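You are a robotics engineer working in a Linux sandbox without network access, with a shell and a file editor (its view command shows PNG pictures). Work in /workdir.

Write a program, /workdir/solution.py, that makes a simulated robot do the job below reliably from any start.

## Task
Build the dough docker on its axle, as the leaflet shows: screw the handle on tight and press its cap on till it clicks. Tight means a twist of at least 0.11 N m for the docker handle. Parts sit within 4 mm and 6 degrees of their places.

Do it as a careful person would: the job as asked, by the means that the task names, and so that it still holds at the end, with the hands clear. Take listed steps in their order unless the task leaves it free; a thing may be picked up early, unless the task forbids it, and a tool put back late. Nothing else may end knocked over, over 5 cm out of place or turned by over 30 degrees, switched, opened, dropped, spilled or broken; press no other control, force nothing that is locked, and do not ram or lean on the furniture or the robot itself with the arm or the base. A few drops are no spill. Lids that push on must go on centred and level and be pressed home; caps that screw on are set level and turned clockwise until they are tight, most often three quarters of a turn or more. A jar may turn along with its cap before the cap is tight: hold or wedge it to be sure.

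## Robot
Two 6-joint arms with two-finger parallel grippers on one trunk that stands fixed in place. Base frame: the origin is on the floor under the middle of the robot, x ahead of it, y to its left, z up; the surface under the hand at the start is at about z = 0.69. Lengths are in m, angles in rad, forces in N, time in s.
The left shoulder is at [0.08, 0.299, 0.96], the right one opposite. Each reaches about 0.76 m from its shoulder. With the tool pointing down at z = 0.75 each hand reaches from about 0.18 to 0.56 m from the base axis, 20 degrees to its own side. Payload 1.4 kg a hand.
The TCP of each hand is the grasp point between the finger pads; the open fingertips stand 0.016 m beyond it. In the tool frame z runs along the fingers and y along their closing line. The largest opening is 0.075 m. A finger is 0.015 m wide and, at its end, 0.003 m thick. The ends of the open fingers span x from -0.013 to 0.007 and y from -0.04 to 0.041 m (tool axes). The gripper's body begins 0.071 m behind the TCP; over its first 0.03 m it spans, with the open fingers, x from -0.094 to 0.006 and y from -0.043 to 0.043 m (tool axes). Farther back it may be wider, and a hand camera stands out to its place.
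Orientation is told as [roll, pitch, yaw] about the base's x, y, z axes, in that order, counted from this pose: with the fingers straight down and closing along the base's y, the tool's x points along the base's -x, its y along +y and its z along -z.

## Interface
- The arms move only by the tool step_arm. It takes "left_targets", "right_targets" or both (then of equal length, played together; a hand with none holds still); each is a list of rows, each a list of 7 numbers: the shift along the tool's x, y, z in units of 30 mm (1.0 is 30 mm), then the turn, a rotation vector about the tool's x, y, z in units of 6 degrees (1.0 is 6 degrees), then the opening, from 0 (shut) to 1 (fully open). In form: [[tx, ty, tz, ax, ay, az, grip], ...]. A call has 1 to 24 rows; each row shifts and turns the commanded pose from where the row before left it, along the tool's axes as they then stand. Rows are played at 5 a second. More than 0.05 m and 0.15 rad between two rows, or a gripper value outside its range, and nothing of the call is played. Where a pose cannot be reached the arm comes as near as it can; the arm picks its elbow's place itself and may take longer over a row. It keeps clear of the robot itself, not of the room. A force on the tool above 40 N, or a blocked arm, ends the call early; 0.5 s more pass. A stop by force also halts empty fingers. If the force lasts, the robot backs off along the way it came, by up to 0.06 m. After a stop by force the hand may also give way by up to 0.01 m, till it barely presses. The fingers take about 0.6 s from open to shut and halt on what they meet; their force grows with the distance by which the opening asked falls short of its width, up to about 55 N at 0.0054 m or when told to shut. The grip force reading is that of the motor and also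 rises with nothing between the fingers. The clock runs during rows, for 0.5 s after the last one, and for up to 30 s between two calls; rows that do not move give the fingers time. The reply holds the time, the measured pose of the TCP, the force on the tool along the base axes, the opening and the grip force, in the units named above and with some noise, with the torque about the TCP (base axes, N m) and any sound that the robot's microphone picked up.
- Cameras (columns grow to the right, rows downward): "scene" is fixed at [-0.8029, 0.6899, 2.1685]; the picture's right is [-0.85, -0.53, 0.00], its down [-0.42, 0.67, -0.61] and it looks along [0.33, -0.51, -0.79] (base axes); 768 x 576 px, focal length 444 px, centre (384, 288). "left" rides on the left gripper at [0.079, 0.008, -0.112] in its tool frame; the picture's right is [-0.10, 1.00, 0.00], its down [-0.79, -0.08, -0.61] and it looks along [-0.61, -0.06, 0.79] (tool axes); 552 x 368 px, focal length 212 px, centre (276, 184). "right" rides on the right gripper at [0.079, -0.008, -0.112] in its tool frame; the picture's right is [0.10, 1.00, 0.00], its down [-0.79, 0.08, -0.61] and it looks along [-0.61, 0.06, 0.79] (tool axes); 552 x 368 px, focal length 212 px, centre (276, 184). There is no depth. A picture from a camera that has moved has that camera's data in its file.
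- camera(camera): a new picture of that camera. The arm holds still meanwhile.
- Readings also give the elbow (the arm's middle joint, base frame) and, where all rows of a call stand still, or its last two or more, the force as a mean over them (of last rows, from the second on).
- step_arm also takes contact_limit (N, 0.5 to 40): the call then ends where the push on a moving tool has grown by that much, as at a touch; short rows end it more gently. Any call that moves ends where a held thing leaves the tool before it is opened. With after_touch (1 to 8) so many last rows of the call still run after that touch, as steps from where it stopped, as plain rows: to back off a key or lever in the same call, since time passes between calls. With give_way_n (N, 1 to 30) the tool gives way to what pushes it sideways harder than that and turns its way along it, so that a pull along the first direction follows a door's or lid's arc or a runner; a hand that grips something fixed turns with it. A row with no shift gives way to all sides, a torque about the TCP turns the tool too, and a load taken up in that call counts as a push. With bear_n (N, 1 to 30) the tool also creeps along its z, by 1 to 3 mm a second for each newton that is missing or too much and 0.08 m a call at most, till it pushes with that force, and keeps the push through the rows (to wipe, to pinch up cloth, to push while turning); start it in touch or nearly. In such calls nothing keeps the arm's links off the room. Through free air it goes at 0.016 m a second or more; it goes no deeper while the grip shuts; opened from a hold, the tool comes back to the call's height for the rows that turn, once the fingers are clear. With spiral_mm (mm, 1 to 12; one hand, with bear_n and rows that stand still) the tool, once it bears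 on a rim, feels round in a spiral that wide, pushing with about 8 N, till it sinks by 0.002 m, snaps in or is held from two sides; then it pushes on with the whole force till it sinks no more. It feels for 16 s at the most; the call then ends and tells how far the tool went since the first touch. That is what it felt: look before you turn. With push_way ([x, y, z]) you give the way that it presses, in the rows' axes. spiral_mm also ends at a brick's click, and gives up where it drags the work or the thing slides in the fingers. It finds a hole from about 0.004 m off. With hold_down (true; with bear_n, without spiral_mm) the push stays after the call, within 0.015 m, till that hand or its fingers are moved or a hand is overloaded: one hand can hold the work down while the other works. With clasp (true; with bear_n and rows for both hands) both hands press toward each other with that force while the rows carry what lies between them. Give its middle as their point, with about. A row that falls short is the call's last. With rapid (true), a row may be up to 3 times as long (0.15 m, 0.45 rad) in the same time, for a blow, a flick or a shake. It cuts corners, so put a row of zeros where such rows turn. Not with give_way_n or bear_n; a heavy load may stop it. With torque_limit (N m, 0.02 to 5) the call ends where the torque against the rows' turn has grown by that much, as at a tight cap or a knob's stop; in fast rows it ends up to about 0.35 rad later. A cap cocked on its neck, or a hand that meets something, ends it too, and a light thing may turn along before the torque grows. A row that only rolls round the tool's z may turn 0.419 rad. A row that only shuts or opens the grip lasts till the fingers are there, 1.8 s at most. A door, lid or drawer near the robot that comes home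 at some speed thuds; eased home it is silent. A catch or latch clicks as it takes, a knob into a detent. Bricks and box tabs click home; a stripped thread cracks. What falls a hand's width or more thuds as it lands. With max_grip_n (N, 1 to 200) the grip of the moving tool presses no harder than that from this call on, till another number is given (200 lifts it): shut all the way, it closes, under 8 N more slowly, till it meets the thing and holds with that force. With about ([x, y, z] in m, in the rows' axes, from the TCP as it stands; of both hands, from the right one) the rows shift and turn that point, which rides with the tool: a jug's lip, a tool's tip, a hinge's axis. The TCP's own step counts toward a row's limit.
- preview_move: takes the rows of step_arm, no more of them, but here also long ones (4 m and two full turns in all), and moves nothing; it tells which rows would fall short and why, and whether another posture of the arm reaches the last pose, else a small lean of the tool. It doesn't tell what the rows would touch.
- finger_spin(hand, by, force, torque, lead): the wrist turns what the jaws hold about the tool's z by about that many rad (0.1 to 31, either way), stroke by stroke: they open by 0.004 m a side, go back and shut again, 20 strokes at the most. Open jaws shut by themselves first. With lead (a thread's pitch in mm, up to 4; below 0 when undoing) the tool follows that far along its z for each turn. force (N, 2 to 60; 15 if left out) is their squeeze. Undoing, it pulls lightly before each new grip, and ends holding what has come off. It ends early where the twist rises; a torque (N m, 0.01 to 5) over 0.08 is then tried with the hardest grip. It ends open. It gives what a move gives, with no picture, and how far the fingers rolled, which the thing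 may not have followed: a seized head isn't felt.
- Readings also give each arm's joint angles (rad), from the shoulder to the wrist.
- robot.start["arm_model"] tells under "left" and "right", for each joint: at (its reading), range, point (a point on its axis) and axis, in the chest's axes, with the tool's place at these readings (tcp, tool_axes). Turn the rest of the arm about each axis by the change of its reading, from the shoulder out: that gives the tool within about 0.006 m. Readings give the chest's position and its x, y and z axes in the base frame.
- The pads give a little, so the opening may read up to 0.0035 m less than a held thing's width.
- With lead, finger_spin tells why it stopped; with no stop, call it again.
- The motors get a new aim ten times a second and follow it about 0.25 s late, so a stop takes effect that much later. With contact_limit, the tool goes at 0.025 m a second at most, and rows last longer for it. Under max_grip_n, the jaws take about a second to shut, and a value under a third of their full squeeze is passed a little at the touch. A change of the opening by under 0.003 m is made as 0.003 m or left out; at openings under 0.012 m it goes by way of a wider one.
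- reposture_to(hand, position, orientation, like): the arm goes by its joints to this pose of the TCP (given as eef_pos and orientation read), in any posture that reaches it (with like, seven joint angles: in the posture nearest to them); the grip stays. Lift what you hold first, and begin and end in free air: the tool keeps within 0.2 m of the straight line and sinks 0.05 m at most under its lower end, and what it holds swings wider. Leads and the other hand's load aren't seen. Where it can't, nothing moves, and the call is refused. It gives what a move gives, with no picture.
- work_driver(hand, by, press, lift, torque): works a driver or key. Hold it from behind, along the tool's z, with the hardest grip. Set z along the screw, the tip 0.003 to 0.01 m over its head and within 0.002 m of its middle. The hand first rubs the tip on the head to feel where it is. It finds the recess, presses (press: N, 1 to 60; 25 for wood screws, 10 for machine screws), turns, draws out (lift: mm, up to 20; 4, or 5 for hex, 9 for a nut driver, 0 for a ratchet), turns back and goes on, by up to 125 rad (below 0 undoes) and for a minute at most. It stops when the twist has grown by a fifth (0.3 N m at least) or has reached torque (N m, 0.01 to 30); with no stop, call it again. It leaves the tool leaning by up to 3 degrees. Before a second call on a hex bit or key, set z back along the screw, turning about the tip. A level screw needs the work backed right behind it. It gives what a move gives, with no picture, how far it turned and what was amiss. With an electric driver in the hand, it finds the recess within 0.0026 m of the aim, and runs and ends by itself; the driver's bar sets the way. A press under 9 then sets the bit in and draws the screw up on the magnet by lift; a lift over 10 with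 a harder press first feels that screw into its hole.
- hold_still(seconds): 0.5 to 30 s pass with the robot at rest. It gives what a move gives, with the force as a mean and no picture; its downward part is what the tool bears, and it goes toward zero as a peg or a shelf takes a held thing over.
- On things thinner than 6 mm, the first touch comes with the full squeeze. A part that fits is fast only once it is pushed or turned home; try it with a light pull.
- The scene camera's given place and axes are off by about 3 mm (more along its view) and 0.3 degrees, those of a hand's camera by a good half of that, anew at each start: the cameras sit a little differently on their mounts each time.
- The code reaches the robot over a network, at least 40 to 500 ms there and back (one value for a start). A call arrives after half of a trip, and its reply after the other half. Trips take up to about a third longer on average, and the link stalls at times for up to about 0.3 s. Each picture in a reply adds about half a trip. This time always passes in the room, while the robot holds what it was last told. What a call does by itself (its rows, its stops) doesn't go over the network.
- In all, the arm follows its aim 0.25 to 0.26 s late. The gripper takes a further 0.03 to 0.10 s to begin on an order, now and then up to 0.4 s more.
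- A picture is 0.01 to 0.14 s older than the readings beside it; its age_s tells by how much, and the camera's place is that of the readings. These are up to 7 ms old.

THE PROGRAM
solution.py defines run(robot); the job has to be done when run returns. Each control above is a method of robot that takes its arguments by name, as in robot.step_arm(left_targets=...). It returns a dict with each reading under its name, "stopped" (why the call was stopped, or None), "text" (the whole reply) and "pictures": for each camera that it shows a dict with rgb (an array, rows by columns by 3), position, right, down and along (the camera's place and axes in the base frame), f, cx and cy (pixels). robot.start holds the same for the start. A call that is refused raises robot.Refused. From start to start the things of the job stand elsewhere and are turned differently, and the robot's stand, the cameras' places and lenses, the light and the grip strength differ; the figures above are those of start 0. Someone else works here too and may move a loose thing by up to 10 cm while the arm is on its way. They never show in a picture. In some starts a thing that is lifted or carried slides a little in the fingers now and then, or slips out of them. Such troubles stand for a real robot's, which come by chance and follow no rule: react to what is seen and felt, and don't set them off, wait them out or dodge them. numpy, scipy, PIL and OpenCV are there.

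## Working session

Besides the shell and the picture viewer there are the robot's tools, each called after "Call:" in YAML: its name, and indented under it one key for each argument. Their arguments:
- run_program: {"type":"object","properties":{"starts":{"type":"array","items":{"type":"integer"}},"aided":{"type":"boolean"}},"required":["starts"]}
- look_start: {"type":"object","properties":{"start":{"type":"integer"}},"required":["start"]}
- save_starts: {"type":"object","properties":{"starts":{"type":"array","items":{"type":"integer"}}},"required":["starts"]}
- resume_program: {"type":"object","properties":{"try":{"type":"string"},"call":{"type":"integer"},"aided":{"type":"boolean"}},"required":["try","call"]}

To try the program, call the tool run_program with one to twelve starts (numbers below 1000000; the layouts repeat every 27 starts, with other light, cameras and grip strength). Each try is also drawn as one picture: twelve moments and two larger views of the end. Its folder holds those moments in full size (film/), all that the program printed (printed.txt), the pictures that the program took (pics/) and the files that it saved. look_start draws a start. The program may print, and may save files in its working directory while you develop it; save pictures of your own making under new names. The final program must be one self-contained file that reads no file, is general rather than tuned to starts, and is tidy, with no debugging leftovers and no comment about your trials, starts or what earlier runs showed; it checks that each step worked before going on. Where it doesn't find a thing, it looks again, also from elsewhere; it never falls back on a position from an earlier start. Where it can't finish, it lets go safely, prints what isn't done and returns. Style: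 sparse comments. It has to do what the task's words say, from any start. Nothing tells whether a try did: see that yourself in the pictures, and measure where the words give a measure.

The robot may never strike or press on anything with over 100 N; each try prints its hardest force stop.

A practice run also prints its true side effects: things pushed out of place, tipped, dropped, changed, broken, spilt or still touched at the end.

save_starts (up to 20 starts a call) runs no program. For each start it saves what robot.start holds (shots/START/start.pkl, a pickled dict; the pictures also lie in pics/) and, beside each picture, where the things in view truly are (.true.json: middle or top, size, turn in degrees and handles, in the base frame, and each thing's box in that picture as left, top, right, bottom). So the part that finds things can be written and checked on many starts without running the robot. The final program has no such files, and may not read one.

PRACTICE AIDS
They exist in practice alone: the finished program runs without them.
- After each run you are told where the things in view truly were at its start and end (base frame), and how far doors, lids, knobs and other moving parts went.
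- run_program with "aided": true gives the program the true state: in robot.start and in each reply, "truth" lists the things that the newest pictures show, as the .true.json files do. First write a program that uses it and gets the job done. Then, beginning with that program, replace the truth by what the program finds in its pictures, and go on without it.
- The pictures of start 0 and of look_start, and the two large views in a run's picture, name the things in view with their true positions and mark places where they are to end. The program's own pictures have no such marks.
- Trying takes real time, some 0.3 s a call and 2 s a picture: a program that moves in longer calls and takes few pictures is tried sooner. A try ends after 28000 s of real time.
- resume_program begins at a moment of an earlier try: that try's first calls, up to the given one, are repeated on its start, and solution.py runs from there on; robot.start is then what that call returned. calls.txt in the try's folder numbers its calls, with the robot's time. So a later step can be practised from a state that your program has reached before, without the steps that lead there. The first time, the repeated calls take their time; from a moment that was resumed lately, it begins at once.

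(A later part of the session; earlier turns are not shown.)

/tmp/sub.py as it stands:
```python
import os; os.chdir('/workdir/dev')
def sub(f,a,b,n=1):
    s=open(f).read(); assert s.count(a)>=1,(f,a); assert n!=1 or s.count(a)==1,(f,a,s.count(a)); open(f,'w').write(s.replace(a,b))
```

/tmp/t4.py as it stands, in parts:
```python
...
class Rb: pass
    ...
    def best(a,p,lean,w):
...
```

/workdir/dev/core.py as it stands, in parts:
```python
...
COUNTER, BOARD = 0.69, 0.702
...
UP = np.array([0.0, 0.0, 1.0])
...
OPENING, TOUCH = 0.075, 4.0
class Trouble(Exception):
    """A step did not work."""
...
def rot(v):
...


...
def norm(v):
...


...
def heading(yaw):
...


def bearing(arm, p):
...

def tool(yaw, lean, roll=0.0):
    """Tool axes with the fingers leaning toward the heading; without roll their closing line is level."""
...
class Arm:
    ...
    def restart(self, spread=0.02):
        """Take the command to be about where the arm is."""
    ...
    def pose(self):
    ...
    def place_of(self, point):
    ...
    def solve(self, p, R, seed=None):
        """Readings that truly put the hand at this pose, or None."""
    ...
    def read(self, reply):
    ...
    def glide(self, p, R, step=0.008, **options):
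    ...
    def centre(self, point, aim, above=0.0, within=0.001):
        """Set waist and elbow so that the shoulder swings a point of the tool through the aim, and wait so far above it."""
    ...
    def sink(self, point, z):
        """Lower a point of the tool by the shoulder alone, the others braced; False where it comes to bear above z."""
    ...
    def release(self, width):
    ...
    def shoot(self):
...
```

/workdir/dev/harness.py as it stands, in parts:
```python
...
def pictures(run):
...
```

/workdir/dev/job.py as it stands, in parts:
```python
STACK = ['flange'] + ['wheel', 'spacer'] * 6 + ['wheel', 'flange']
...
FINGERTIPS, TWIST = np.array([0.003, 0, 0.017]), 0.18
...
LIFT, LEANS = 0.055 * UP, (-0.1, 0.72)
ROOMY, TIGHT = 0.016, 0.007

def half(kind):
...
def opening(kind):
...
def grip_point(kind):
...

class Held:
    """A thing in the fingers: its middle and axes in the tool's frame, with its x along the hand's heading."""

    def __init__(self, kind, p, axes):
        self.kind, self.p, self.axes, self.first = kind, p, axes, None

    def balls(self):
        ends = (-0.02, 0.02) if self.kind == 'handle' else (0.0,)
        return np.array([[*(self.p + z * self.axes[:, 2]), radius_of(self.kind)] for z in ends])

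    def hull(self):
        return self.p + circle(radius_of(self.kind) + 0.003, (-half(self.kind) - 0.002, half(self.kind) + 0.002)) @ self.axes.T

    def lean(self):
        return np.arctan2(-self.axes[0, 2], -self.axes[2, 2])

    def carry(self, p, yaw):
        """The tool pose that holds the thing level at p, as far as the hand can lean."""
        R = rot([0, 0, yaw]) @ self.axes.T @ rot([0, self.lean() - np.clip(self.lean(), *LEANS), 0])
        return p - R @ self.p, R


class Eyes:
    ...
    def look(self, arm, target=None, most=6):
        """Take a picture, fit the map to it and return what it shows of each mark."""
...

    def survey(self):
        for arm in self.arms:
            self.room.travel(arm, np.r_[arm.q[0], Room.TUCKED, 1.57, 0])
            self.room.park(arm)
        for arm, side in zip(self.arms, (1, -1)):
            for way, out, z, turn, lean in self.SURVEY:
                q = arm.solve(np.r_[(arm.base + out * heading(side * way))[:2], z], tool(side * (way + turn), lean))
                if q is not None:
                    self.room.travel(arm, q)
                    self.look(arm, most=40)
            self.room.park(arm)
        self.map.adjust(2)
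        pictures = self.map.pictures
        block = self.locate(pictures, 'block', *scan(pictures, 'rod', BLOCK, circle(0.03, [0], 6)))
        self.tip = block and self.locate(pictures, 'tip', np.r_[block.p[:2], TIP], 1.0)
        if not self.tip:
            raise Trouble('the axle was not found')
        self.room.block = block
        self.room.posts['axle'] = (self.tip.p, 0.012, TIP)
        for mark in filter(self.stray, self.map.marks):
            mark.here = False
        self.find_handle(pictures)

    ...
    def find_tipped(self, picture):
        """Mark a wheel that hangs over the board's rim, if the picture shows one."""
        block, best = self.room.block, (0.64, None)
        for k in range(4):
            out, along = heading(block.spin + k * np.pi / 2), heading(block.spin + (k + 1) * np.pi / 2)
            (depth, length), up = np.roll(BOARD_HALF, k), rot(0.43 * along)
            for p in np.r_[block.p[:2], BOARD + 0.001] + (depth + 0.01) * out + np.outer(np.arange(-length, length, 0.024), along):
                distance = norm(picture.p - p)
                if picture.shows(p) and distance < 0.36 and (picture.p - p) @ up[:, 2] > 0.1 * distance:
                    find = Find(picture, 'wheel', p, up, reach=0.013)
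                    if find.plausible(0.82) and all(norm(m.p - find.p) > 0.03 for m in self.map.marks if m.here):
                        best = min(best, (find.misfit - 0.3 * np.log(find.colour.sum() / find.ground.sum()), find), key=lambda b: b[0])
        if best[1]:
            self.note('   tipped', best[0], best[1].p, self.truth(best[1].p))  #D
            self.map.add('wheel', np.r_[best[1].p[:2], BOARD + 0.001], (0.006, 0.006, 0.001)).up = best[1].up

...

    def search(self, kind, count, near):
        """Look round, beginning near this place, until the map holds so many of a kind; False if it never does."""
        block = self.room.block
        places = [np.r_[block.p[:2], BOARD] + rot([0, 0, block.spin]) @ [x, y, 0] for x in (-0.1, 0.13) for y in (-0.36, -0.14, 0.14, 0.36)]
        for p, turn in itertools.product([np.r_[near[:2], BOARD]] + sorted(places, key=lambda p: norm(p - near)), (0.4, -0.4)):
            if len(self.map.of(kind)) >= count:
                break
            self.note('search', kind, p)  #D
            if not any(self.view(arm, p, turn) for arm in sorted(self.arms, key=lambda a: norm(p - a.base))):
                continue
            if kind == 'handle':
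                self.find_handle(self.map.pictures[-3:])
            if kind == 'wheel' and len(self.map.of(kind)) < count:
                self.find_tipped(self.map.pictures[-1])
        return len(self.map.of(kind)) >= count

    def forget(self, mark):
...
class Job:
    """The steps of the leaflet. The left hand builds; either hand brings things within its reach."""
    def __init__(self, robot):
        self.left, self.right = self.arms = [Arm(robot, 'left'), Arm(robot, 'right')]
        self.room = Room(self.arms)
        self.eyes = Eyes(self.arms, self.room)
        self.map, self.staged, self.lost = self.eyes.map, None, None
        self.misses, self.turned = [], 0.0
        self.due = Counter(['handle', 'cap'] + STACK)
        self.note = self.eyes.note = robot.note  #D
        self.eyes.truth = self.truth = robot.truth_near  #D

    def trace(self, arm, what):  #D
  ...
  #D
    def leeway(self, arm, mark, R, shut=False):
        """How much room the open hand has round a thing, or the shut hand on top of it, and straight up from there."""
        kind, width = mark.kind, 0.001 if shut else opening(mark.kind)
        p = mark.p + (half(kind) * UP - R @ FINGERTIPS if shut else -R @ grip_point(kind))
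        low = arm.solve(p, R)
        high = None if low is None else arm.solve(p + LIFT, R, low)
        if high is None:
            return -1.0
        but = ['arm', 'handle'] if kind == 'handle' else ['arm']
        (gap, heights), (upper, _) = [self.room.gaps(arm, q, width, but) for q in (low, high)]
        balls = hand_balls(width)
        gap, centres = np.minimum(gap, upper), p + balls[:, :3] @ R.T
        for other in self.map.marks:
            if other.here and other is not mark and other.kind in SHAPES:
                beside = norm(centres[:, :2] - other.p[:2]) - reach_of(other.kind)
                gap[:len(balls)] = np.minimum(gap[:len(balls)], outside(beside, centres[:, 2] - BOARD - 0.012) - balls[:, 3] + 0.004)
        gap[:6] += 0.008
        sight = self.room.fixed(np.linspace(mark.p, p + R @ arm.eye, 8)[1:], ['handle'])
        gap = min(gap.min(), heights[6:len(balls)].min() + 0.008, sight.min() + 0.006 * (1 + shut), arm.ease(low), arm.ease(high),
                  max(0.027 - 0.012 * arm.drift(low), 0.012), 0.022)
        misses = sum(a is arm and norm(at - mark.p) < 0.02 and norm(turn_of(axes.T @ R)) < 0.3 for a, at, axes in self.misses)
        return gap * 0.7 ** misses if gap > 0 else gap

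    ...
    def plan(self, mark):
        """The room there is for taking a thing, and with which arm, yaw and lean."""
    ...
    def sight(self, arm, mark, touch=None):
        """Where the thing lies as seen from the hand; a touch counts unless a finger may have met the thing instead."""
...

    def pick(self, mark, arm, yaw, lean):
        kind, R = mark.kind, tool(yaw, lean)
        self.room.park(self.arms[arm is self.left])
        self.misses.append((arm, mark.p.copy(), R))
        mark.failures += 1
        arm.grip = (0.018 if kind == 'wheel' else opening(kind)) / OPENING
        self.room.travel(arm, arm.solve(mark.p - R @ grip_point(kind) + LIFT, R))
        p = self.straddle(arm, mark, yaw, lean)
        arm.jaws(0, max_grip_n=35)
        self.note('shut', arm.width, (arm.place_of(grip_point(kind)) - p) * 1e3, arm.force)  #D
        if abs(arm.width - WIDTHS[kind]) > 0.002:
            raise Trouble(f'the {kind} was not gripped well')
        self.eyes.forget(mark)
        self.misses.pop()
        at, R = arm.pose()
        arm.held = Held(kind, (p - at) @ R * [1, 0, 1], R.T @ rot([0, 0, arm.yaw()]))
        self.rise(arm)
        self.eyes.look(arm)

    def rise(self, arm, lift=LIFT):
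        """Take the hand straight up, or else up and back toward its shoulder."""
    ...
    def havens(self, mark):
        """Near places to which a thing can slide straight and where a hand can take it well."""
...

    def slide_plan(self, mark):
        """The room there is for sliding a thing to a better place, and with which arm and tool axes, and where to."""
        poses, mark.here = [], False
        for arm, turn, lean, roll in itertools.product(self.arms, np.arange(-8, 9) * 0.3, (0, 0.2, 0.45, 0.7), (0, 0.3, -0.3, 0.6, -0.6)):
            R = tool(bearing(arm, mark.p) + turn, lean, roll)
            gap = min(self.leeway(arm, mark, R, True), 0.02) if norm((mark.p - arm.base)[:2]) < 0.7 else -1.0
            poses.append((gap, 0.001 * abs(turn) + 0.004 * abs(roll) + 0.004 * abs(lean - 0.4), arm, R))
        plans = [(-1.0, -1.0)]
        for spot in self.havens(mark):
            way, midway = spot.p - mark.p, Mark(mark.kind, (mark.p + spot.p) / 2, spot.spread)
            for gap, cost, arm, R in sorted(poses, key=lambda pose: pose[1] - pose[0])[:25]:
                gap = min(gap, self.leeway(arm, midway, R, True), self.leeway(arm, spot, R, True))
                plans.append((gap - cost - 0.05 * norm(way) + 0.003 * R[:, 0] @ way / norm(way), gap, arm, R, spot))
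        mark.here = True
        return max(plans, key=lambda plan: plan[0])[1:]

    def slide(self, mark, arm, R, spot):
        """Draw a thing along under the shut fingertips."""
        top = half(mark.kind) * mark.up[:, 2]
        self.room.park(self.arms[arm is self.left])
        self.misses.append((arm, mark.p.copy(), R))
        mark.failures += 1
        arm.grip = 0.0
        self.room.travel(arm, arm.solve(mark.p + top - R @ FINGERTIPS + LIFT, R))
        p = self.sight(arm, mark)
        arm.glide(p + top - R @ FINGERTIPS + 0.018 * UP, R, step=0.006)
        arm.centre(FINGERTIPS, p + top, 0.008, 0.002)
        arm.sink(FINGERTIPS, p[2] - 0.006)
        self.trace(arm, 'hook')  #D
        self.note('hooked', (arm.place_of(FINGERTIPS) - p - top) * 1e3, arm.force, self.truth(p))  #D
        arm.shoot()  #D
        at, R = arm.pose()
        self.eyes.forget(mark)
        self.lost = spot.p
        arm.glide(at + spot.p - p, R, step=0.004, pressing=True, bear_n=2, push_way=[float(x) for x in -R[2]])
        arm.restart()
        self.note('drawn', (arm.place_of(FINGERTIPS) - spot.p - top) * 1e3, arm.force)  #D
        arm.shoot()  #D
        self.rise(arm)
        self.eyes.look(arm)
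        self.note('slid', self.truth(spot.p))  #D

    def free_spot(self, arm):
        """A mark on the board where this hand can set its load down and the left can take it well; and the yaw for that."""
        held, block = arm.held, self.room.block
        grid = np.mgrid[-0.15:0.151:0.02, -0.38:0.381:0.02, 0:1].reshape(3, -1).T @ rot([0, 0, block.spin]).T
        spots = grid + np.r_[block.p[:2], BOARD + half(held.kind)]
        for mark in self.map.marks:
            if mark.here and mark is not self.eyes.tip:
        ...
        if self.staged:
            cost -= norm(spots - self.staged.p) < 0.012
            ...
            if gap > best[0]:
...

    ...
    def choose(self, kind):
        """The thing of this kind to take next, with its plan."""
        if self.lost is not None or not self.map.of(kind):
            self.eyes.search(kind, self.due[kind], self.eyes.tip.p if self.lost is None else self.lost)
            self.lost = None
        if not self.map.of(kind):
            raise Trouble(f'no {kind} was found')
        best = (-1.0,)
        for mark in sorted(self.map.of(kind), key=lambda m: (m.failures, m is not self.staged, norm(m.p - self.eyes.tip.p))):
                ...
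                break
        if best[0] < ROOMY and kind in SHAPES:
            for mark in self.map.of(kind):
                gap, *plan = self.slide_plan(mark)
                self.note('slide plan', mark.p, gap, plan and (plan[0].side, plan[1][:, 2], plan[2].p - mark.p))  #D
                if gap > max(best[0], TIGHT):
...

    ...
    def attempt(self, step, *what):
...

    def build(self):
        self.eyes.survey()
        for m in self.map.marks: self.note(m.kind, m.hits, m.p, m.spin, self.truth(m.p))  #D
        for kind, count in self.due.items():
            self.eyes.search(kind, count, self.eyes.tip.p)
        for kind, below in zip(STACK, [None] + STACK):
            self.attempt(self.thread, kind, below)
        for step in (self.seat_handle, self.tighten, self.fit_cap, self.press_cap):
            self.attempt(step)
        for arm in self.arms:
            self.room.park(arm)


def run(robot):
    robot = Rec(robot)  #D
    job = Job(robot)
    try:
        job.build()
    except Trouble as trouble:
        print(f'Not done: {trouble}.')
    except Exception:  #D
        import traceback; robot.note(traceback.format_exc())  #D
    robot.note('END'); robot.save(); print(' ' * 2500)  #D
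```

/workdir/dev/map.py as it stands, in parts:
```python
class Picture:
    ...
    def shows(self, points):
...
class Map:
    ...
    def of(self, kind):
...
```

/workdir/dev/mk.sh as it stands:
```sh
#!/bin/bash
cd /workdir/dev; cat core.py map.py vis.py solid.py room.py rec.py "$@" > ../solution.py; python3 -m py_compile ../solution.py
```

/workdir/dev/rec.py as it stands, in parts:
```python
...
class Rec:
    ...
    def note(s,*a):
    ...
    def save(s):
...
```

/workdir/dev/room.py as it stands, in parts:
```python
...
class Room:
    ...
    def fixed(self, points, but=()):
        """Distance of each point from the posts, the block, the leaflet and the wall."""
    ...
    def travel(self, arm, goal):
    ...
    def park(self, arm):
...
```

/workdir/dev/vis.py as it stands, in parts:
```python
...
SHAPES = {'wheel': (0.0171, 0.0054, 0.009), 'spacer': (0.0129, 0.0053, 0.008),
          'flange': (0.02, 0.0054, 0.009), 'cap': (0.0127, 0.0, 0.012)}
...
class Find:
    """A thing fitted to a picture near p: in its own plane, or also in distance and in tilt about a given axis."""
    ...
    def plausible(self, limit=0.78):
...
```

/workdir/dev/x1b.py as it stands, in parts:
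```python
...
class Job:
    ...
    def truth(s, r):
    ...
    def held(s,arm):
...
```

```bash
cd /workdir/dev; PYTHONPATH=/tmp python3 - <<'E'
from sub import *
s=open('job.py').read()
a=s.index("    def slide_plan(self"); b=s.index("    def free_spot(self")
s=s[:a]+'''    def slide_plan(self, mark):
        """The room there is for sliding a thing to a better place, and with which arm and tool axes, and where to."""
        poses, mark.here = [], False
        for arm, turn, lean, roll in itertools.product(self.arms, np.arange(-8, 9) * 0.3, (0, 0.2, 0.45, 0.7), (0, 0.3, -0.3, 0.6, -0.6)):
            R = tool(bearing(arm, mark.p) + turn, lean, roll)
            gap = self.leeway(arm, mark, R, half(mark.kind) * UP) if norm((mark.p - arm.base)[:2]) < 0.7 else -1.0
            poses.append((gap, 0.001 * abs(turn) + 0.004 * abs(roll) + 0.004 * abs(lean - 0.4), arm, R))
        plans = [(-1.0, -1.0)]
        for spot in self.havens(mark):
            way = spot.p - mark.p
            for _, cost, arm, R in sorted(poses, key=lambda pose: pose[1] - pose[0])[:25]:
                gap = min(self.leeway(arm, mark, R, hook(mark, way) + share * way) for share in (0, 0.5, 1))
                plans.append((gap - cost - 0.05 * norm(way) + 0.003 * R[:, 0] @ way / norm(way), gap, arm, R, way))
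        mark.here = True
        return max(plans, key=lambda plan: plan[0])[1:]

    def slide(self, mark, arm, R, way):
        """Draw a thing along with the shut fingertips in its bore, or push the cap before them."""
        tips = hook(mark, way)
        self.approach(mark, arm, R, mark.p + tips - R @ FINGERTIPS, 0.0)
        arm.glide(self.sight(arm, mark) + tips - R @ FINGERTIPS + 0.022 * UP, R, step=0.006)
        p = self.sight(arm, mark)
        self.eyes.forget(mark)
        self.lost = p + way
        if mark.kind == 'cap':
            arm.glide(p + tips - R @ FINGERTIPS, R, step=0.004)
            self.note('hooked', (arm.place_of(FINGERTIPS) - p - tips) * 1e3, arm.force, self.truth(p))  #D
            arm.shoot()  #D
            arm.glide(p + tips * [0.7, 0.7, 1] + way - R @ FINGERTIPS, R, step=0.004)
        else:
            arm.centre(FINGERTIPS, p + tips, 0.008, 0.002)
            arm.sink(FINGERTIPS, p[2] - 0.006)
            self.trace(arm, 'hook')  #D
            self.note('hooked', (arm.place_of(FINGERTIPS) - p - tips) * 1e3, arm.force, self.truth(p))  #D
            at, R = arm.pose()
            arm.glide(at + way, R, step=0.004, pressing=True, bear_n=2, push_way=[float(x) for x in -R[2]])
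            arm.restart()
        self.note('drawn', (arm.place_of(FINGERTIPS) - p - way - tips) * 1e3, arm.force)  #D
        arm.shoot()  #D
        self.rise(arm)
        self.eyes.look(arm)
        self.note('slid', self.truth(p + way))  #D

'''+s[b:]
open('job.py','w').write(s)
sub('job.py','''    def leeway(self, arm, mark, R, shut=False):
        """How much room the open hand has round a thing, or the shut hand on top of it, and straight up from there."""
        kind, width = mark.kind, 0.001 if shut else opening(mark.kind)
        p = mark.p + (half(kind) * UP - R @ FINGERTIPS if shut else -R @ grip_point(kind))
''','''    def leeway(self, arm, mark, R, tips=None):
        """How much room the open hand has round a thing, or the shut hand with its tips so far from it, and straight up."""
        kind, shut = mark.kind, tips is not None
        p, width = (mark.p + tips - R @ FINGERTIPS, 0.001) if shut else (mark.p - R @ grip_point(kind), opening(kind))
''')
sub('job.py','''class Held:''','''def hook(mark, way):
    """Where the shut fingertips go, from a thing's middle, to slide it this way."""
    return -0.026 * way / norm(way) - 0.001 * UP if mark.kind == 'cap' else half(mark.kind) * mark.up[:, 2]


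class Held:''')
sub('job.py','''    def pick(self, mark, arm, yaw, lean):
        kind, R = mark.kind, tool(yaw, lean)
        self.room.park(self.arms[arm is self.left])
        self.misses.append((arm, mark.p.copy(), R))
        mark.failures += 1
        arm.grip = (0.018 if kind == 'wheel' else opening(kind)) / OPENING
        self.room.travel(arm, arm.solve(mark.p - R @ grip_point(kind) + LIFT, R))
''','''    def approach(self, mark, arm, R, p, width):
        """Bring the hand over p for a try at a thing; planning shuns that pose from now on, unless the try works."""
        self.misses.append((arm, mark.p.copy(), R))
        mark.failures += 1
        self.room.park(self.arms[arm is self.left])
        arm.grip = width / OPENING
        self.room.travel(arm, arm.solve(p + LIFT, R))

    def pick(self, mark, arm, yaw, lean):
        kind, R = mark.kind, tool(yaw, lean)
        self.approach(mark, arm, R, mark.p - R @ grip_point(kind), 0.018 if kind == 'wheel' else opening(kind))
''')
sub('job.py','''        if best[0] < ROOMY and kind in SHAPES:''','''        if best[0] < SNUG and kind in SHAPES:''')
sub('job.py','''plan[0].side, plan[1][:, 2], plan[2].p - mark.p))''','''plan[0].side, plan[1][:, 2], plan[2]))''')
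sub('job.py','ROOMY, TIGHT = 0.016, 0.007','ROOMY, SNUG, TIGHT = 0.016, 0.011, 0.007')
sub('job.py','''                if picture.shows(p) and distance < 0.36 and (picture.p - p) @ up[:, 2] > 0.1 * distance:
                    find = Find(picture, 'wheel', p, up, reach=0.013)
                    if find.plausible(0.82) and all(norm(m.p - find.p) > 0.03 for m in self.map.marks if m.here):
''','''                if picture.shows(p) and distance < 0.36 and (picture.p - p) @ up[:, 2] > 0.1 * distance and self.room.fixed(p[None]) > 0.025:
                    find = Find(picture, 'wheel', p, up, reach=0.013)
                    if find.plausible(0.82) and abs(find.p[2] - p[2]) < 0.008 and all(
                            norm(m.p - find.p) > 0.03 for m in self.map.marks if m.here):
''')
sub('job.py','''        places = [np.r_[block.p[:2], BOARD] + rot([0, 0, block.spin]) @ [x, y, 0] for x in (-0.1, 0.13) for y in (-0.36, -0.14, 0.14, 0.36)]
        for p, turn in itertools.product([np.r_[near[:2], BOARD]] + sorted(places, key=lambda p: norm(p - near)), (0.4, -0.4)):
''','''        places = [np.r_[block.p[:2], BOARD] + rot([0, 0, block.spin]) @ [x, y, 0] for x in (-0.1, 0.13) for y in (-0.35, -0.14, 0.14, 0.35)]
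        places = [np.r_[near[:2], BOARD]] + sorted(places, key=lambda p: norm(p - near))
        for p, turn in [*itertools.product(places, (0.4, -0.4)), *itertools.product(places, (1.1, -1.1) * thorough)]:
''')
sub('job.py','''    def search(self, kind, count, near):''','''    def search(self, kind, count, near, thorough=False):''')
sub('job.py','''        if not self.map.of(kind):
            raise Trouble(f'no {kind} was found')
''','''        if not self.eyes.search(kind, 1, self.eyes.tip.p, thorough=True):
            raise Trouble(f'no {kind} was found')
''')
sub('job.py','''        if self.lost is not None or not self.map.of(kind):
            self.eyes.search(kind, self.due[kind], self.eyes.tip.p if self.lost is None else self.lost)
''','''        if self.lost is not None:
            self.eyes.search(kind, self.due[kind], self.lost)
''')
s=open('job.py').read()
a=s.index("    def build(self")
s=s[:a]+'''    def build(self):
        self.attempt(self.eyes.survey)
        for m in self.map.marks: self.note(m.kind, m.hits, m.p, m.spin, self.truth(m.p))  #D
        for kind, count in self.due.items():
            self.attempt(self.eyes.search, kind, count, self.eyes.tip.p)
        steps = [(self.thread, *pair) for pair in zip(STACK, [None] + STACK)]
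        for step in steps + [(self.seat_handle,), (self.tighten,), (self.fit_cap,), (self.press_cap,)]:
            self.attempt(*step)
            self.todo.pop(0)

    def retire(self):
        """Set down what is held and take both hands away."""
        for arm in self.arms:
            try:
                self.attempt(self.recover)
            except Trouble:
                if arm.held:
                    arm.sink(arm.held.p, BOARD - 0.01)
                    arm.release(OPENING)
            self.attempt(self.room.park, arm)


def run(robot):
    robot = Rec(robot)  #D
    job = Job(robot)
    for stage in (job.build, job.retire):
        try:
            stage()
        except Trouble as trouble:
            print(f'Stopped: {trouble}.')
        except Exception:  #D
            import traceback; robot.note(traceback.format_exc()); print('CRASH')  #D
    print('Not done: ' + ', '.join(job.todo) + '.' if job.todo else 'The docker is built.')
    robot.note('END', job.todo); robot.save(); print(' ' * 2500)  #D
'''
open('job.py','w').write(s)
sub('job.py','''        self.misses, self.turned = [], 0.0
''','''        self.misses, self.turned = [], 0.0
        self.todo = [f'thread a {kind}' for kind in STACK] + ['set the handle on', 'tighten it', 'set the cap on', 'press it home']
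''')
E
grep -n "def recover" -A16 job.py
```

```text
748:    def recover(self):
749-        """Get both hands empty and into free air."""
750-        for arm in self.arms:
751-            p, R = arm.pose()
752-            close = self.eyes.tip and norm((p - self.eyes.tip.p)[:2]) < 0.035
753-            if arm.held:
754-                clear = self.room.posts['axle'][2] + half(arm.held.kind) + 0.025 if close else BOARD + half(arm.held.kind) + 0.04
755-                if p[2] < clear:
756-                    self.rise(arm, (clear + 0.013 - p[2]) * UP)
757-                self.put(arm)
758-            elif close:
759-                self.back_off(0.055)
760-            elif p[2] < BOARD + 0.06:
761-                arm.release(arm.width + 0.008 if arm.grip < 0.01 and arm.width > 0.01 else max(arm.width, 0.015))
762-                self.rise(arm)
763-
764-    def attempt(self, step, *what):
```

```bash
cd /workdir/dev; PYTHONPATH=/tmp python3 - <<'E'
from sub import *
sub('job.py','''    def survey(self):
        for arm in self.arms:
''','''    def survey(self):
        first = len(self.map.pictures)
        skew = np.random.default_rng(first).uniform(-0.25, 0.25) if first else 0.0
        for arm in self.arms:
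''')
sub('job.py','''(arm.base + out * heading(side * way))[:2], z], tool(side * (way + turn), lean))
                if q is not None:
''','''(arm.base + out * heading(side * way + skew))[:2], z], tool(side * (way + turn), lean))
                if q is not None:
''')
sub('job.py','''        pictures = self.map.pictures
''','''        pictures = self.map.pictures[first:]
''')
E
./mk.sh job.py; cat > /workdir/dev/sum.sh <<'E'
#!/bin/bash
for d in /workdir/runs/$1_start*; do echo "== $(basename $d) $(tail -1 $d/notes.txt | cut -c1-150)"; grep -h "TROUBLE\|DROPPED\|Error\|tipped\|slid \|STOP.*force\|crack\|thud" $d/notes.txt | sed 's/  */ /g' | cut -c1-${2:-130} | head -${3:-12}; done
E
chmod +x sum.sh
```

```text
(no output)
```

Call:
run_program:
  starts: [35,37,48,39,53,44,46,47,49,50,51,52]
  aided: true

```text
start 35: the program ran to its end; ended at 3841 s after 1475 calls; force stops 1, the hardest at 40 N; side effects: none; picture: runs/025_start35/film.png
truly, at the start (base frame, m): end flange middle [0.254, 0.175, 0.706], turned -90.0 degrees; pin wheel middle [0.49, 0.227, 0.706], turned 62.0 degrees; spacer ring middle [0.469, 0.03, 0.706], turned -56.0 degrees; pin wheel middle [0.564, 0.419, 0.701], turned -125.0 degrees; spacer ring middle [0.459, -0.04, 0.706], turned -22.0 degrees; pin wheel middle [0.274, 0.446, 0.706], turned 34.0 degrees; spacer ring middle [0.474, -0.11, 0.706], turned 12.0 degrees; pin wheel middle [0.251, 0.351, 0.706], turned -52.0 degrees; spacer ring middle [0.346, 0.004, 0.706], turned 150.0 degrees; pin wheel middle [0.384, 0.365, 0.706], turned 63.0 degrees; spacer ring middle [0.379, -0.05, 0.706], turned 80.0 degrees; pin wheel middle [0.37, 0.533, 0.706], turned 89.0 degrees; spacer ring middle [0.394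, -0.12, 0.706], turned 114.0 degrees; pin wheel middle [0.37, 0.214, 0.706], turned -139.0 degrees; end flange middle [0.254, 0.095, 0.706], turned 148.0 degrees; docker handle middle [0.434, -0.185, 0.737], turned -90.0 degrees
truly, at the end (base frame, m): end flange middle [0.359, 0.14, 0.779], turned -63.0 degrees; pin wheel middle [0.359, 0.14, 0.805], turned 31.0 degrees; spacer ring middle [0.358, 0.14, 0.814], turned -94.0 degrees; pin wheel middle [0.574, 0.412, 0.698], turned -136.0 degrees; pin wheel middle [0.358, 0.14, 0.856], turned -60.0 degrees; pin wheel middle [0.358, 0.14, 0.873], turned -148.0 degrees; spacer ring middle [0.358, 0.14, 0.797], turned 132.0 degrees; pin wheel middle [0.359, 0.14, 0.822], turned 5.0 degrees; spacer ring middle [0.358, 0.14, 0.83], turned 84.0 degrees; pin wheel middle [0.358, 0.14, 0.839], turned 2.0 degrees; pin wheel middle [0.358, 0.139, 0.788], turned -101.0 degrees; docker handle middle [0.434, -0.185, 0.737], turned -90.0 degrees; handle cap middle [0.296, -0.021, 0.708], turned -55.0 degrees; floured tray middle [0.459, -0.502, 0.707], turned -89.0 degrees; docker axle middle [0.358, 0.14, 0.81], turned -90.0 degrees

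start 37: the program ran to its end; ended at 2947 s after 1378 calls; force stops 0; side effects: none; picture: runs/025_start37/film.png
truly, at the start (base frame, m): end flange middle [0.354, 0.025, 0.706], turned -90.0 degrees; pin wheel middle [0.395, 0.134, 0.706], turned -137.0 degrees; spacer ring middle [0.569, -0.12, 0.706], turned -56.0 degrees; pin wheel middle [0.664, 0.301, 0.701], turned 109.0 degrees; spacer ring middle [0.559, -0.19, 0.706], turned -22.0 degrees; pin wheel middle [0.542, 0.321, 0.706], turned -93.0 degrees; spacer ring middle [0.574, -0.26, 0.706], turned 12.0 degrees; pin wheel middle [0.436, 0.334, 0.706], turned 173.0 degrees; spacer ring middle [0.489, -0.082, 0.706], turned -74.0 degrees; pin wheel middle [0.441, 0.228, 0.706], turned 19.0 degrees; spacer ring middle [0.479, -0.2, 0.706], turned 80.0 degrees; pin wheel middle [0.286, 0.144, 0.706], turned 148.0 degrees; spacer ring middle [0.494, -0.27, 0.706], turned 114.0 degrees; pin wheel middle [0.566, 0.239, 0.706], turned 166.0 degrees; end flange middle [0.354, -0.055, 0.706], turned 148.0 degrees; docker handle middle [0.534, -0.335, 0.737], turned -90.0 degrees
truly, at the end (base frame, m): end flange middle [0.459, -0.01, 0.898], turned -114.0 degrees; pin wheel middle [0.459, -0.01, 0.788], turned -152.0 degrees; pin wheel middle [0.459, -0.01, 0.889], turned 57.0 degrees; pin wheel middle [0.459, -0.01, 0.856], turned -150.0 degrees; spacer ring middle [0.459, -0.01, 0.881], turned 42.0 degrees; pin wheel middle [0.459, -0.01, 0.872], turned 119.0 degrees; pin wheel middle [0.459, -0.01, 0.822], turned 1.0 degrees; pin wheel middle [0.459, -0.01, 0.805], turned -176.0 degrees; spacer ring middle [0.459, -0.01, 0.864], turned -161.0 degrees; pin wheel middle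 [0.459, -0.01, 0.839], turned 119.0 degrees; end flange middle [0.459, -0.01, 0.779], turned 151.0 degrees; docker handle middle [0.459, -0.01, 0.942], turned 7.0 degrees; handle cap middle [0.459, -0.01, 0.975], turned 101.0 degrees

start 48: the program ran to its end; ended at 2582 s after 1141 calls; force stops 0; side effects: none; picture: runs/025_start48/film.png
truly, at the start (base frame, m): end flange middle [0.354, 0.025, 0.706], turned -90.0 degrees; pin wheel middle [0.336, 0.189, 0.706], turned 172.0 degrees; spacer ring middle [0.569, -0.12, 0.706], turned -56.0 degrees; pin wheel middle [0.543, 0.047, 0.706], turned -80.0 degrees; spacer ring middle [0.559, -0.19, 0.706], turned -22.0 degrees; pin wheel middle [0.452, 0.397, 0.706], turned 174.0 degrees; spacer ring middle [0.574, -0.26, 0.706], turned 12.0 degrees; pin wheel middle [0.38, 0.308, 0.706], turned 102.0 degrees; spacer ring middle [0.422, -0.092, 0.706], turned 82.0 degrees; pin wheel middle [0.484, 0.215, 0.706], turned 63.0 degrees; spacer ring middle [0.479, -0.2, 0.706], turned 80.0 degrees; pin wheel middle [0.653, 0.312, 0.705], turned -59.0 degrees; spacer ring middle [0.494, -0.27, 0.706], turned 114.0 degrees; pin wheel middle [0.298, 0.104, 0.706], turned -30.0 degrees; end flange middle [0.354, -0.055, 0.706], turned 148.0 degrees; docker handle middle [0.534, -0.335, 0.737], turned -90.0 degrees
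truly, at the end (base frame, m): end flange middle [0.459, -0.01, 0.779], turned -91.0 degrees; pin wheel middle [0.459, -0.01, 0.839], turned 155.0 degrees; pin wheel middle [0.458, -0.01, 0.788], turned -104.0 degrees; pin wheel middle [0.459, -0.01, 0.872], turned 119.0 degrees; spacer ring middle [0.459, -0.01, 0.881], turned 36.0 degrees; pin wheel middle [0.459, -0.01, 0.856], turned 59.0 degrees; pin wheel middle [0.459, -0.01, 0.822], turned 39.0 degrees; pin wheel middle [0.459, -0.01, 0.889], turned -92.0 degrees; pin wheel middle [0.459, -0.01, 0.805], turned -24.0 degrees; end flange middle [0.459, -0.01, 0.898], turned 152.0 degrees; docker handle middle [0.459, -0.01, 0.942], turned 10.0 degrees; handle cap middle [0.459, -0.01, 0.975], turned -72.0 degrees

start 39: the program ran to its end; ended at 2340 s after 1029 calls; force stops 0; side effects: none; picture: runs/025_start39/film.png
truly, at the start (base frame, m): end flange middle [0.254, 0.225, 0.706], turned -90.0 degrees; pin wheel middle [0.481, 0.341, 0.706], turned -160.0 degrees; spacer ring middle [0.469, 0.08, 0.706], turned -56.0 degrees; pin wheel middle [0.246, 0.465, 0.706], turned -57.0 degrees; spacer ring middle [0.459, 0.01, 0.706], turned -22.0 degrees; pin wheel middle [0.513, 0.531, 0.706], turned 25.0 degrees; spacer ring middle [0.474, -0.06, 0.706], turned 12.0 degrees; pin wheel middle [0.523, 0.443, 0.706], turned 174.0 degrees; spacer ring middle [0.397, 0.068, 0.706], turned -27.0 degrees; pin wheel middle [0.349, 0.428, 0.706], turned -21.0 degrees; spacer ring middle [0.379, 0.0, 0.706], turned 80.0 degrees; pin wheel middle [0.339, 0.547, 0.706], turned 73.0 degrees; spacer ring middle [0.394, -0.07, 0.706], turned 114.0 degrees; pin wheel middle [0.2, 0.344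, 0.706], turned -20.0 degrees; end flange middle [0.254, 0.145, 0.706], turned 148.0 degrees; docker handle middle [0.434, -0.135, 0.737], turned -90.0 degrees
truly, at the end (base frame, m): end flange middle [0.359, 0.19, 0.779], turned -64.0 degrees; pin wheel middle [0.359, 0.19, 0.788], turned 152.0 degrees; pin wheel middle [0.359, 0.19, 0.805], turned 175.0 degrees; pin wheel middle [0.359, 0.19, 0.856], turned -60.0 degrees; pin wheel middle [0.359, 0.19, 0.822], turned 119.0 degrees; pin wheel middle [0.359, 0.19, 0.872], turned -62.0 degrees; pin wheel middle [0.359, 0.19, 0.839], turned 2.0 degrees; pin wheel middle [0.359, 0.19, 0.889], turned -153.0 degrees; end flange middle [0.359, 0.19, 0.898], turned 171.0 degrees; docker handle middle [0.359, 0.19, 0.942], turned 26.0 degrees; handle cap middle [0.359, 0.19, 0.975], turned 97.0 degrees; docker axle middle [0.359, 0.19, 0.81], turned -91.0 degrees; floured tray middle [0.449, -0.464, 0.707], turned -90.0 degrees; long wooden board middle [0.359, 0.19, 0.718], turned -90.0 degrees

start 53: the program ran to its end; ended at 1213 s after 546 calls; force stops 0; side effects: none; picture: runs/025_start53/film.png
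truly, at the start (base frame, m): end flange middle [0.354, 0.175, 0.706], turned -90.0 degrees; pin wheel middle [0.48, 0.265, 0.706], turned 8.0 degrees; spacer ring middle [0.569, 0.03, 0.706], turned -56.0 degrees; pin wheel middle [0.34, 0.251, 0.706], turned -40.0 degrees; spacer ring middle [0.559, -0.04, 0.706], turned -22.0 degrees; pin wheel middle [0.591, 0.225, 0.706], turned 94.0 degrees; spacer ring middle [0.574, -0.11, 0.706], turned 12.0 degrees; pin wheel middle [0.521, 0.55, 0.706], turned 168.0 degrees; pin wheel middle [0.507, 0.36, 0.706], turned 129.0 degrees; spacer ring middle [0.479, -0.05, 0.706], turned 80.0 degrees; pin wheel middle [0.632, 0.515, 0.706], turned -178.0 degrees; spacer ring middle [0.494, -0.12, 0.706], turned 114.0 degrees; pin wheel middle [0.373, 0.425, 0.706], turned -53.0 degrees; end flange middle [0.354, 0.095, 0.706], turned 148.0 degrees; docker handle middle [0.534, -0.185, 0.737], turned -90.0 degrees; handle cap middle [0.381, 0.016, 0.708], turned 0.0 degrees
truly, at the end (base frame, m): end flange middle [0.459, 0.14, 0.779], turned -115.0 degrees; pin wheel middle [0.459, 0.14, 0.788], turned -28.0 degrees; pin wheel middle [0.46, 0.14, 0.822], turned -93.0 degrees; pin wheel middle [0.46, 0.14, 0.805], turned 54.0 degrees; pin wheel middle [0.521, 0.55, 0.706], turned 168.0 degrees; spacer ring middle [0.513, 0.128, 0.706], turned -82.0 degrees; pin wheel middle [0.459, 0.14, 0.839], turned 93.0 degrees; pin wheel middle [0.459, 0.14, 0.873], turned 119.0 degrees; spacer ring middle [0.459, 0.14, 0.847], turned -140.0 degrees; pin wheel middle [0.459, 0.14, 0.856], turned -120.0 degrees; end flange middle [0.354, 0.095, 0.706], turned 148.0 degrees; docker handle middle [0.534, -0.185, 0.737], turned -90.0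 degrees; handle cap middle [0.381, 0.016, 0.708], turned 0.0 degrees; docker axle middle [0.459, 0.14, 0.81], turned -90.0 degrees; floured tray middle [0.553, -0.503, 0.707], turned -88.0 degrees

start 44: the program ran to its end; ended at 2011 s after 876 calls; force stops 0; side effects: none; picture: runs/025_start44/film.png
truly, at the start (base frame, m): end flange middle [0.354, 0.125, 0.706], turned -90.0 degrees; pin wheel middle [0.604, 0.193, 0.706], turned 45.0 degrees; spacer ring middle [0.569, -0.02, 0.706], turned -56.0 degrees; pin wheel middle [0.585, 0.333, 0.706], turned -59.0 degrees; spacer ring middle [0.559, -0.09, 0.706], turned -22.0 degrees; pin wheel middle [0.481, 0.404, 0.706], turned 92.0 degrees; spacer ring middle [0.574, -0.16, 0.706], turned 12.0 degrees; pin wheel middle [0.486, 0.187, 0.706], turned -177.0 degrees; spacer ring middle [0.53, 0.088, 0.706], turned -18.0 degrees; pin wheel middle [0.484, 0.315, 0.706], turned 63.0 degrees; spacer ring middle [0.479, -0.1, 0.706], turned 80.0 degrees; pin wheel middle [0.365, 0.403, 0.706], turned -44.0 degrees; spacer ring middle [0.494, -0.17, 0.706], turned 114.0 degrees; pin wheel middle [0.299, 0.22, 0.706], turned -75.0 degrees; end flange middle [0.354, 0.045, 0.706], turned 148.0 degrees; docker handle middle [0.534, -0.235, 0.737], turned -90.0 degrees
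truly, at the end (base frame, m): end flange middle [0.459, 0.09, 0.779], turned -106.0 degrees; pin wheel middle [0.459, 0.09, 0.805], turned 4.0 degrees; pin wheel middle [0.459, 0.09, 0.856], turned -117.0 degrees; pin wheel middle [0.459, 0.09, 0.872], turned 27.0 degrees; pin wheel middle [0.459, 0.09, 0.788], turned -180.0 degrees; pin wheel middle [0.459, 0.09, 0.839], turned 35.0 degrees; pin wheel middle [0.458, 0.09, 0.889], turned -121.0 degrees; pin wheel middle [0.459, 0.09, 0.822], turned -64.0 degrees; end flange middle [0.458, 0.09, 0.898], turned 136.0 degrees; docker handle middle [0.459, 0.09, 0.942], turned 18.0 degrees; handle cap middle [0.459, 0.09, 0.975], turned 55.0 degrees

start 46: the program ran to its end; ended at 1634 s after 781 calls; force stops 0; side effects: none; picture: runs/025_start46/film.png
truly, at the start (base frame, m): end flange middle [0.254, 0.175, 0.706], turned -90.0 degrees; pin wheel middle [0.244, 0.34, 0.706], turned -160.0 degrees; spacer ring middle [0.469, 0.03, 0.706], turned -56.0 degrees; pin wheel middle [0.541, 0.414, 0.706], turned -45.0 degrees; spacer ring middle [0.459, -0.04, 0.706], turned -22.0 degrees; pin wheel middle [0.282, 0.426, 0.706], turned 117.0 degrees; spacer ring middle [0.474, -0.11, 0.706], turned 12.0 degrees; pin wheel middle [0.497, 0.209, 0.706], turned 12.0 degrees; spacer ring middle [0.407, -0.005, 0.706], turned -26.0 degrees; pin wheel middle [0.384, 0.365, 0.706], turned 63.0 degrees; spacer ring middle [0.379, -0.05, 0.706], turned 80.0 degrees; pin wheel middle [0.424, 0.472, 0.706], turned 60.0 degrees; spacer ring middle [0.394, -0.12, 0.706], turned 114.0 degrees; pin wheel middle [0.301, 0.538, 0.706], turned 10.0 degrees; end flange middle [0.254, 0.095, 0.706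], turned 148.0 degrees; docker handle middle [0.434, -0.185, 0.737], turned -90.0 degrees
truly, at the end (base frame, m): end flange middle [0.359, 0.14, 0.779], turned -58.0 degrees; pin wheel middle [0.359, 0.14, 0.889], turned -148.0 degrees; pin wheel middle [0.359, 0.14, 0.839], turned -92.0 degrees; pin wheel middle [0.359, 0.14, 0.822], turned 0.0 degrees; pin wheel middle [0.359, 0.139, 0.788], turned -28.0 degrees; pin wheel middle [0.359, 0.14, 0.805], turned 3.0 degrees; pin wheel middle [0.359, 0.14, 0.856], turned 2.0 degrees; pin wheel middle [0.359, 0.14, 0.872], turned -91.0 degrees; end flange middle [0.359, 0.14, 0.898], turned 171.0 degrees; docker handle middle [0.359, 0.14, 0.942], turned 16.0 degrees; handle cap middle [0.359, 0.14, 0.975], turned -176.0 degrees; floured tray middle [0.46, -0.506, 0.707], turned -87.0 degrees; docker axle middle [0.359, 0.139, 0.81], turned -90.0 degrees

start 47: the program ran to its end; ended at 1629 s after 764 calls; force stops 0; side effects: none; picture: runs/025_start47/film.png
truly, at the start (base frame, m): end flange middle [0.304, 0.175, 0.706], turned -90.0 degrees; pin wheel middle [0.376, 0.24, 0.706], turned 0.0 degrees; spacer ring middle [0.519, 0.03, 0.706], turned -56.0 degrees; spacer ring middle [0.509, -0.04, 0.706], turned -22.0 degrees; pin wheel middle [0.585, 0.514, 0.706], turned 170.0 degrees; spacer ring middle [0.524, -0.11, 0.706], turned 12.0 degrees; pin wheel middle [0.236, 0.251, 0.706], turned -90.0 degrees; spacer ring middle [0.396, 0.034, 0.706], turned -153.0 degrees; pin wheel middle [0.398, 0.377, 0.706], turned 166.0 degrees; spacer ring middle [0.429, -0.05, 0.706], turned 80.0 degrees; pin wheel middle [0.357, 0.54, 0.706], turned 56.0 degrees; spacer ring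 middle [0.444, -0.12, 0.706], turned 114.0 degrees; pin wheel middle [0.282, 0.376, 0.706], turned -42.0 degrees; end flange middle [0.304, 0.095, 0.706], turned 148.0 degrees; docker handle middle [0.484, -0.185, 0.737], turned -90.0 degrees; handle cap middle [0.486, 0.128, 0.708], turned -16.0 degrees
truly, at the end (base frame, m): end flange middle [0.409, 0.14, 0.779], turned -88.0 degrees; pin wheel middle [0.409, 0.14, 0.788], turned 16.0 degrees; pin wheel middle [0.409, 0.14, 0.839], turned -24.0 degrees; pin wheel middle [0.409, 0.14, 0.872], turned 92.0 degrees; pin wheel middle [0.409, 0.14, 0.889], turned -59.0 degrees; pin wheel middle [0.409, 0.14, 0.805], turned 120.0 degrees; pin wheel middle [0.409, 0.14, 0.856], turned -28.0 degrees; pin wheel middle [0.409, 0.14, 0.822], turned -149.0 degrees; end flange middle [0.409, 0.14, 0.898], turned 157.0 degrees; docker handle middle [0.409, 0.14, 0.942], turned 24.0 degrees; handle cap middle [0.409, 0.14, 0.975], turned -127.0 degrees; floured tray middle [0.496, -0.528, 0.707], turned -90.0 degrees; docker axle middle [0.409, 0.14, 0.81], turned -90.0 degrees

start 49: the program ran to its end; ended at 4062 s after 1608 calls; force stops 0; side effects: none; picture: runs/025_start49/film.png
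truly, at the start (base frame, m): end flange middle [0.354, 0.075, 0.706], turned -90.0 degrees; pin wheel middle [0.6, 0.147, 0.706], turned 59.0 degrees; spacer ring middle [0.569, -0.07, 0.706], turned -56.0 degrees; pin wheel middle [0.585, 0.354, 0.706], turned 139.0 degrees; spacer ring middle [0.559, -0.14, 0.706], turned -22.0 degrees; pin wheel middle [0.36, 0.263, 0.706], turned 74.0 degrees; spacer ring middle [0.574, -0.21, 0.706], turned 12.0 degrees; pin wheel middle [0.438, 0.338, 0.706], turned 85.0 degrees; spacer ring middle [0.521, -0.055, 0.706], turned 173.0 degrees; pin wheel middle [0.498, 0.256, 0.706], turned 89.0 degrees; spacer ring middle [0.479, -0.15, 0.706], turned 80.0 degrees; pin wheel middle [0.589, 0.255, 0.706], turned 143.0 degrees; spacer ring middle [0.494, -0.22, 0.706], turned 114.0 degrees; pin wheel middle [0.329, 0.184, 0.706], turned -175.0 degrees; end flange middle [0.354, -0.005, 0.706], turned 148.0 degrees; docker handle middle [0.534, -0.285, 0.737], turned -90.0 degrees
truly, at the end (base frame, m): end flange middle [0.458, 0.04, 0.779], turned -99.0 degrees; pin wheel middle [0.459, 0.04, 0.788], turned 27.0 degrees; spacer ring middle [0.459, 0.04, 0.814], turned -42.0 degrees; pin wheel middle [0.459, 0.04, 0.889], turned 88.0 degrees; spacer ring middle [0.459, 0.04, 0.847], turned -2.0 degrees; pin wheel middle [0.459, 0.04, 0.839], turned 32.0 degrees; spacer ring middle [0.459, 0.04, 0.881], turned 32.0 degrees; pin wheel middle [0.459, 0.04, 0.872], turned 30.0 degrees; spacer ring middle [0.459, 0.04, 0.797], turned 135.0 degrees; pin wheel middle [0.459, 0.04, 0.822], turned 57.0 degrees; spacer ring middle [0.459, 0.04, 0.83], turned 98.0 degrees; pin wheel middle [0.459, 0.04, 0.856], turned 86.0 degrees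; spacer ring middle [0.459, 0.04, 0.864], turned -161.0 degrees; pin wheel middle [0.459, 0.04, 0.805], turned -177.0 degrees; end flange middle [0.459, 0.04, 0.898], turned 148.0 degrees; docker handle middle [0.459, 0.04, 0.942], turned 12.0 degrees

start 50: the program ran to its end; ended at 1896 s after 899 calls; force stops 0; side effects: none; picture: runs/025_start50/film.png
truly, at the start (base frame, m): end flange middle [0.354, 0.175, 0.706], turned -90.0 degrees; pin wheel middle [0.579, 0.345, 0.706], turned 74.0 degrees; spacer ring middle [0.569, 0.03, 0.706], turned -56.0 degrees; pin wheel middle [0.594, 0.533, 0.706], turned -114.0 degrees; spacer ring middle [0.559, -0.04, 0.706], turned -22.0 degrees; pin wheel middle [0.558, 0.228, 0.706], turned 175.0 degrees; pin wheel middle [0.487, 0.556, 0.706], turned 96.0 degrees; spacer ring middle [0.489, 0.025, 0.706], turned 46.0 degrees; pin wheel middle [0.484, 0.365, 0.706], turned 63.0 degrees; spacer ring middle [0.479, -0.05, 0.706], turned 80.0 degrees; pin wheel middle [0.377, 0.506, 0.706], turned -34.0 degrees; spacer ring middle [0.494, -0.12, 0.706], turned 114.0 degrees; pin wheel middle [0.345, 0.397, 0.706], turned 51.0 degrees; end flange middle [0.354, 0.095, 0.706], turned 148.0 degrees; docker handle middle [0.534, -0.185, 0.737], turned -90.0 degrees; handle cap middle [0.528, 0.088, 0.708], turned -9.0 degrees
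truly, at the end (base frame, m): end flange middle [0.459, 0.14, 0.779], turned -116.0 degrees; pin wheel middle [0.459, 0.14, 0.822], turned 27.0 degrees; pin wheel middle [0.459, 0.14, 0.872], turned 179.0 degrees; pin wheel middle [0.459, 0.14, 0.788], turned 148.0 degrees; pin wheel middle [0.459, 0.141, 0.889], turned 30.0 degrees; pin wheel middle [0.459, 0.14, 0.805], turned 1.0 degrees; pin wheel middle [0.459, 0.14, 0.856], turned -125.0 degrees; pin wheel middle [0.459, 0.14, 0.839], turned 0.0 degrees; end flange middle [0.459, 0.141, 0.898], turned 134.0 degrees; docker handle middle [0.459, 0.14, 0.942], turned 23.0 degrees; handle cap middle [0.459, 0.14, 0.975], turned -60.0 degrees; docker axle middle [0.459, 0.14, 0.81], turned -91.0 degrees

start 51: the program ran to its end; ended at 1685 s after 757 calls; force stops 0; side effects: none; picture: runs/025_start51/film.png
truly, at the start (base frame, m): end flange middle [0.304, 0.175, 0.706], turned -90.0 degrees; pin wheel middle [0.541, 0.352, 0.706], turned -27.0 degrees; spacer ring middle [0.519, 0.03, 0.706], turned -56.0 degrees; pin wheel middle [0.292, 0.399, 0.706], turned 59.0 degrees; spacer ring middle [0.509, -0.04, 0.706], turned -22.0 degrees; pin wheel middle [0.55, 0.505, 0.706], turned 166.0 degrees; spacer ring middle [0.524, -0.11, 0.706], turned 12.0 degrees; pin wheel middle [0.43, 0.251, 0.706], turned 177.0 degrees; spacer ring middle [0.405, 0.005, 0.706], turned 101.0 degrees; pin wheel middle [0.434, 0.365, 0.706], turned 63.0 degrees; spacer ring middle [0.429, -0.05, 0.706], turned 80.0 degrees; pin wheel middle [0.382, 0.484, 0.706], turned 101.0 degrees; spacer ring middle [0.444, -0.12, 0.706], turned 114.0 degrees; pin wheel middle [0.331, 0.297, 0.706],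 turned 64.0 degrees; end flange middle [0.304, 0.095, 0.706], turned 148.0 degrees; docker handle middle [0.484, -0.185, 0.737], turned -90.0 degrees
truly, at the end (base frame, m): end flange middle [0.409, 0.14, 0.779], turned -89.0 degrees; pin wheel middle [0.409, 0.14, 0.839], turned -93.0 degrees; pin wheel middle [0.409, 0.14, 0.856], turned -61.0 degrees; pin wheel middle [0.409, 0.14, 0.889], turned 87.0 degrees; pin wheel middle [0.409, 0.14, 0.788], turned 151.0 degrees; pin wheel middle [0.409, 0.14, 0.822], turned 3.0 degrees; pin wheel middle [0.409, 0.14, 0.872], turned 31.0 degrees; pin wheel middle [0.409, 0.14, 0.805], turned 22.0 degrees; end flange middle [0.409, 0.14, 0.898], turned 141.0 degrees; docker handle middle [0.409, 0.14, 0.942], turned 21.0 degrees; handle cap middle [0.409, 0.14, 0.975], turned 144.0 degrees; floured tray middle [0.505, -0.508, 0.707], turned -87.0 degrees; docker axle middle [0.409, 0.14, 0.81], turned -90.0 degrees

start 52: the program ran to its end; ended at 1832 s after 925 calls; force stops 0; side effects: none; picture: runs/025_start52/film.png
truly, at the start (base frame, m): end flange middle [0.304, 0.175, 0.706], turned -90.0 degrees; pin wheel middle [0.486, 0.256, 0.706], turned 115.0 degrees; spacer ring middle [0.519, 0.03, 0.706], turned -56.0 degrees; pin wheel middle [0.529, 0.355, 0.706], turned -39.0 degrees; spacer ring middle [0.509, -0.04, 0.706], turned -22.0 degrees; pin wheel middle [0.562, 0.459, 0.706], turned -56.0 degrees; spacer ring middle [0.524, -0.11, 0.706], turned 12.0 degrees; pin wheel middle [0.298, 0.412, 0.706], turned -109.0 degrees; spacer ring middle [0.446, 0.06, 0.706], turned 1.0 degrees; pin wheel middle [0.389, 0.324, 0.706], turned -15.0 degrees; spacer ring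 middle [0.429, -0.05, 0.706], turned 80.0 degrees; pin wheel middle [0.458, 0.545, 0.706], turned 148.0 degrees; spacer ring middle [0.444, -0.12, 0.706], turned 114.0 degrees; pin wheel middle [0.382, 0.228, 0.706], turned -148.0 degrees; end flange middle [0.304, 0.095, 0.706], turned 148.0 degrees; docker handle middle [0.484, -0.185, 0.737], turned -90.0 degrees
truly, at the end (base frame, m): end flange middle [0.409, 0.14, 0.779], turned -88.0 degrees; pin wheel middle [0.409, 0.14, 0.805], turned 83.0 degrees; pin wheel middle [0.409, 0.14, 0.889], turned -93.0 degrees; pin wheel middle [0.409, 0.14, 0.839], turned -122.0 degrees; pin wheel middle [0.409, 0.14, 0.872], turned -121.0 degrees; pin wheel middle [0.409, 0.14, 0.822], turned -63.0 degrees; pin wheel middle [0.409, 0.14, 0.856], turned 58.0 degrees; pin wheel middle [0.409, 0.14, 0.788], turned -121.0 degrees; end flange middle [0.409, 0.14, 0.898], turned 142.0 degrees; docker handle middle [0.409, 0.14, 0.942], turned 19.0 degrees; handle cap middle [0.409, 0.14, 0.975], turned 51.0 degrees; docker axle middle [0.409, 0.14, 0.81], turned -91.0 degrees; floured tray middle [0.504, -0.517, 0.707], turned -89.0 degrees
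```

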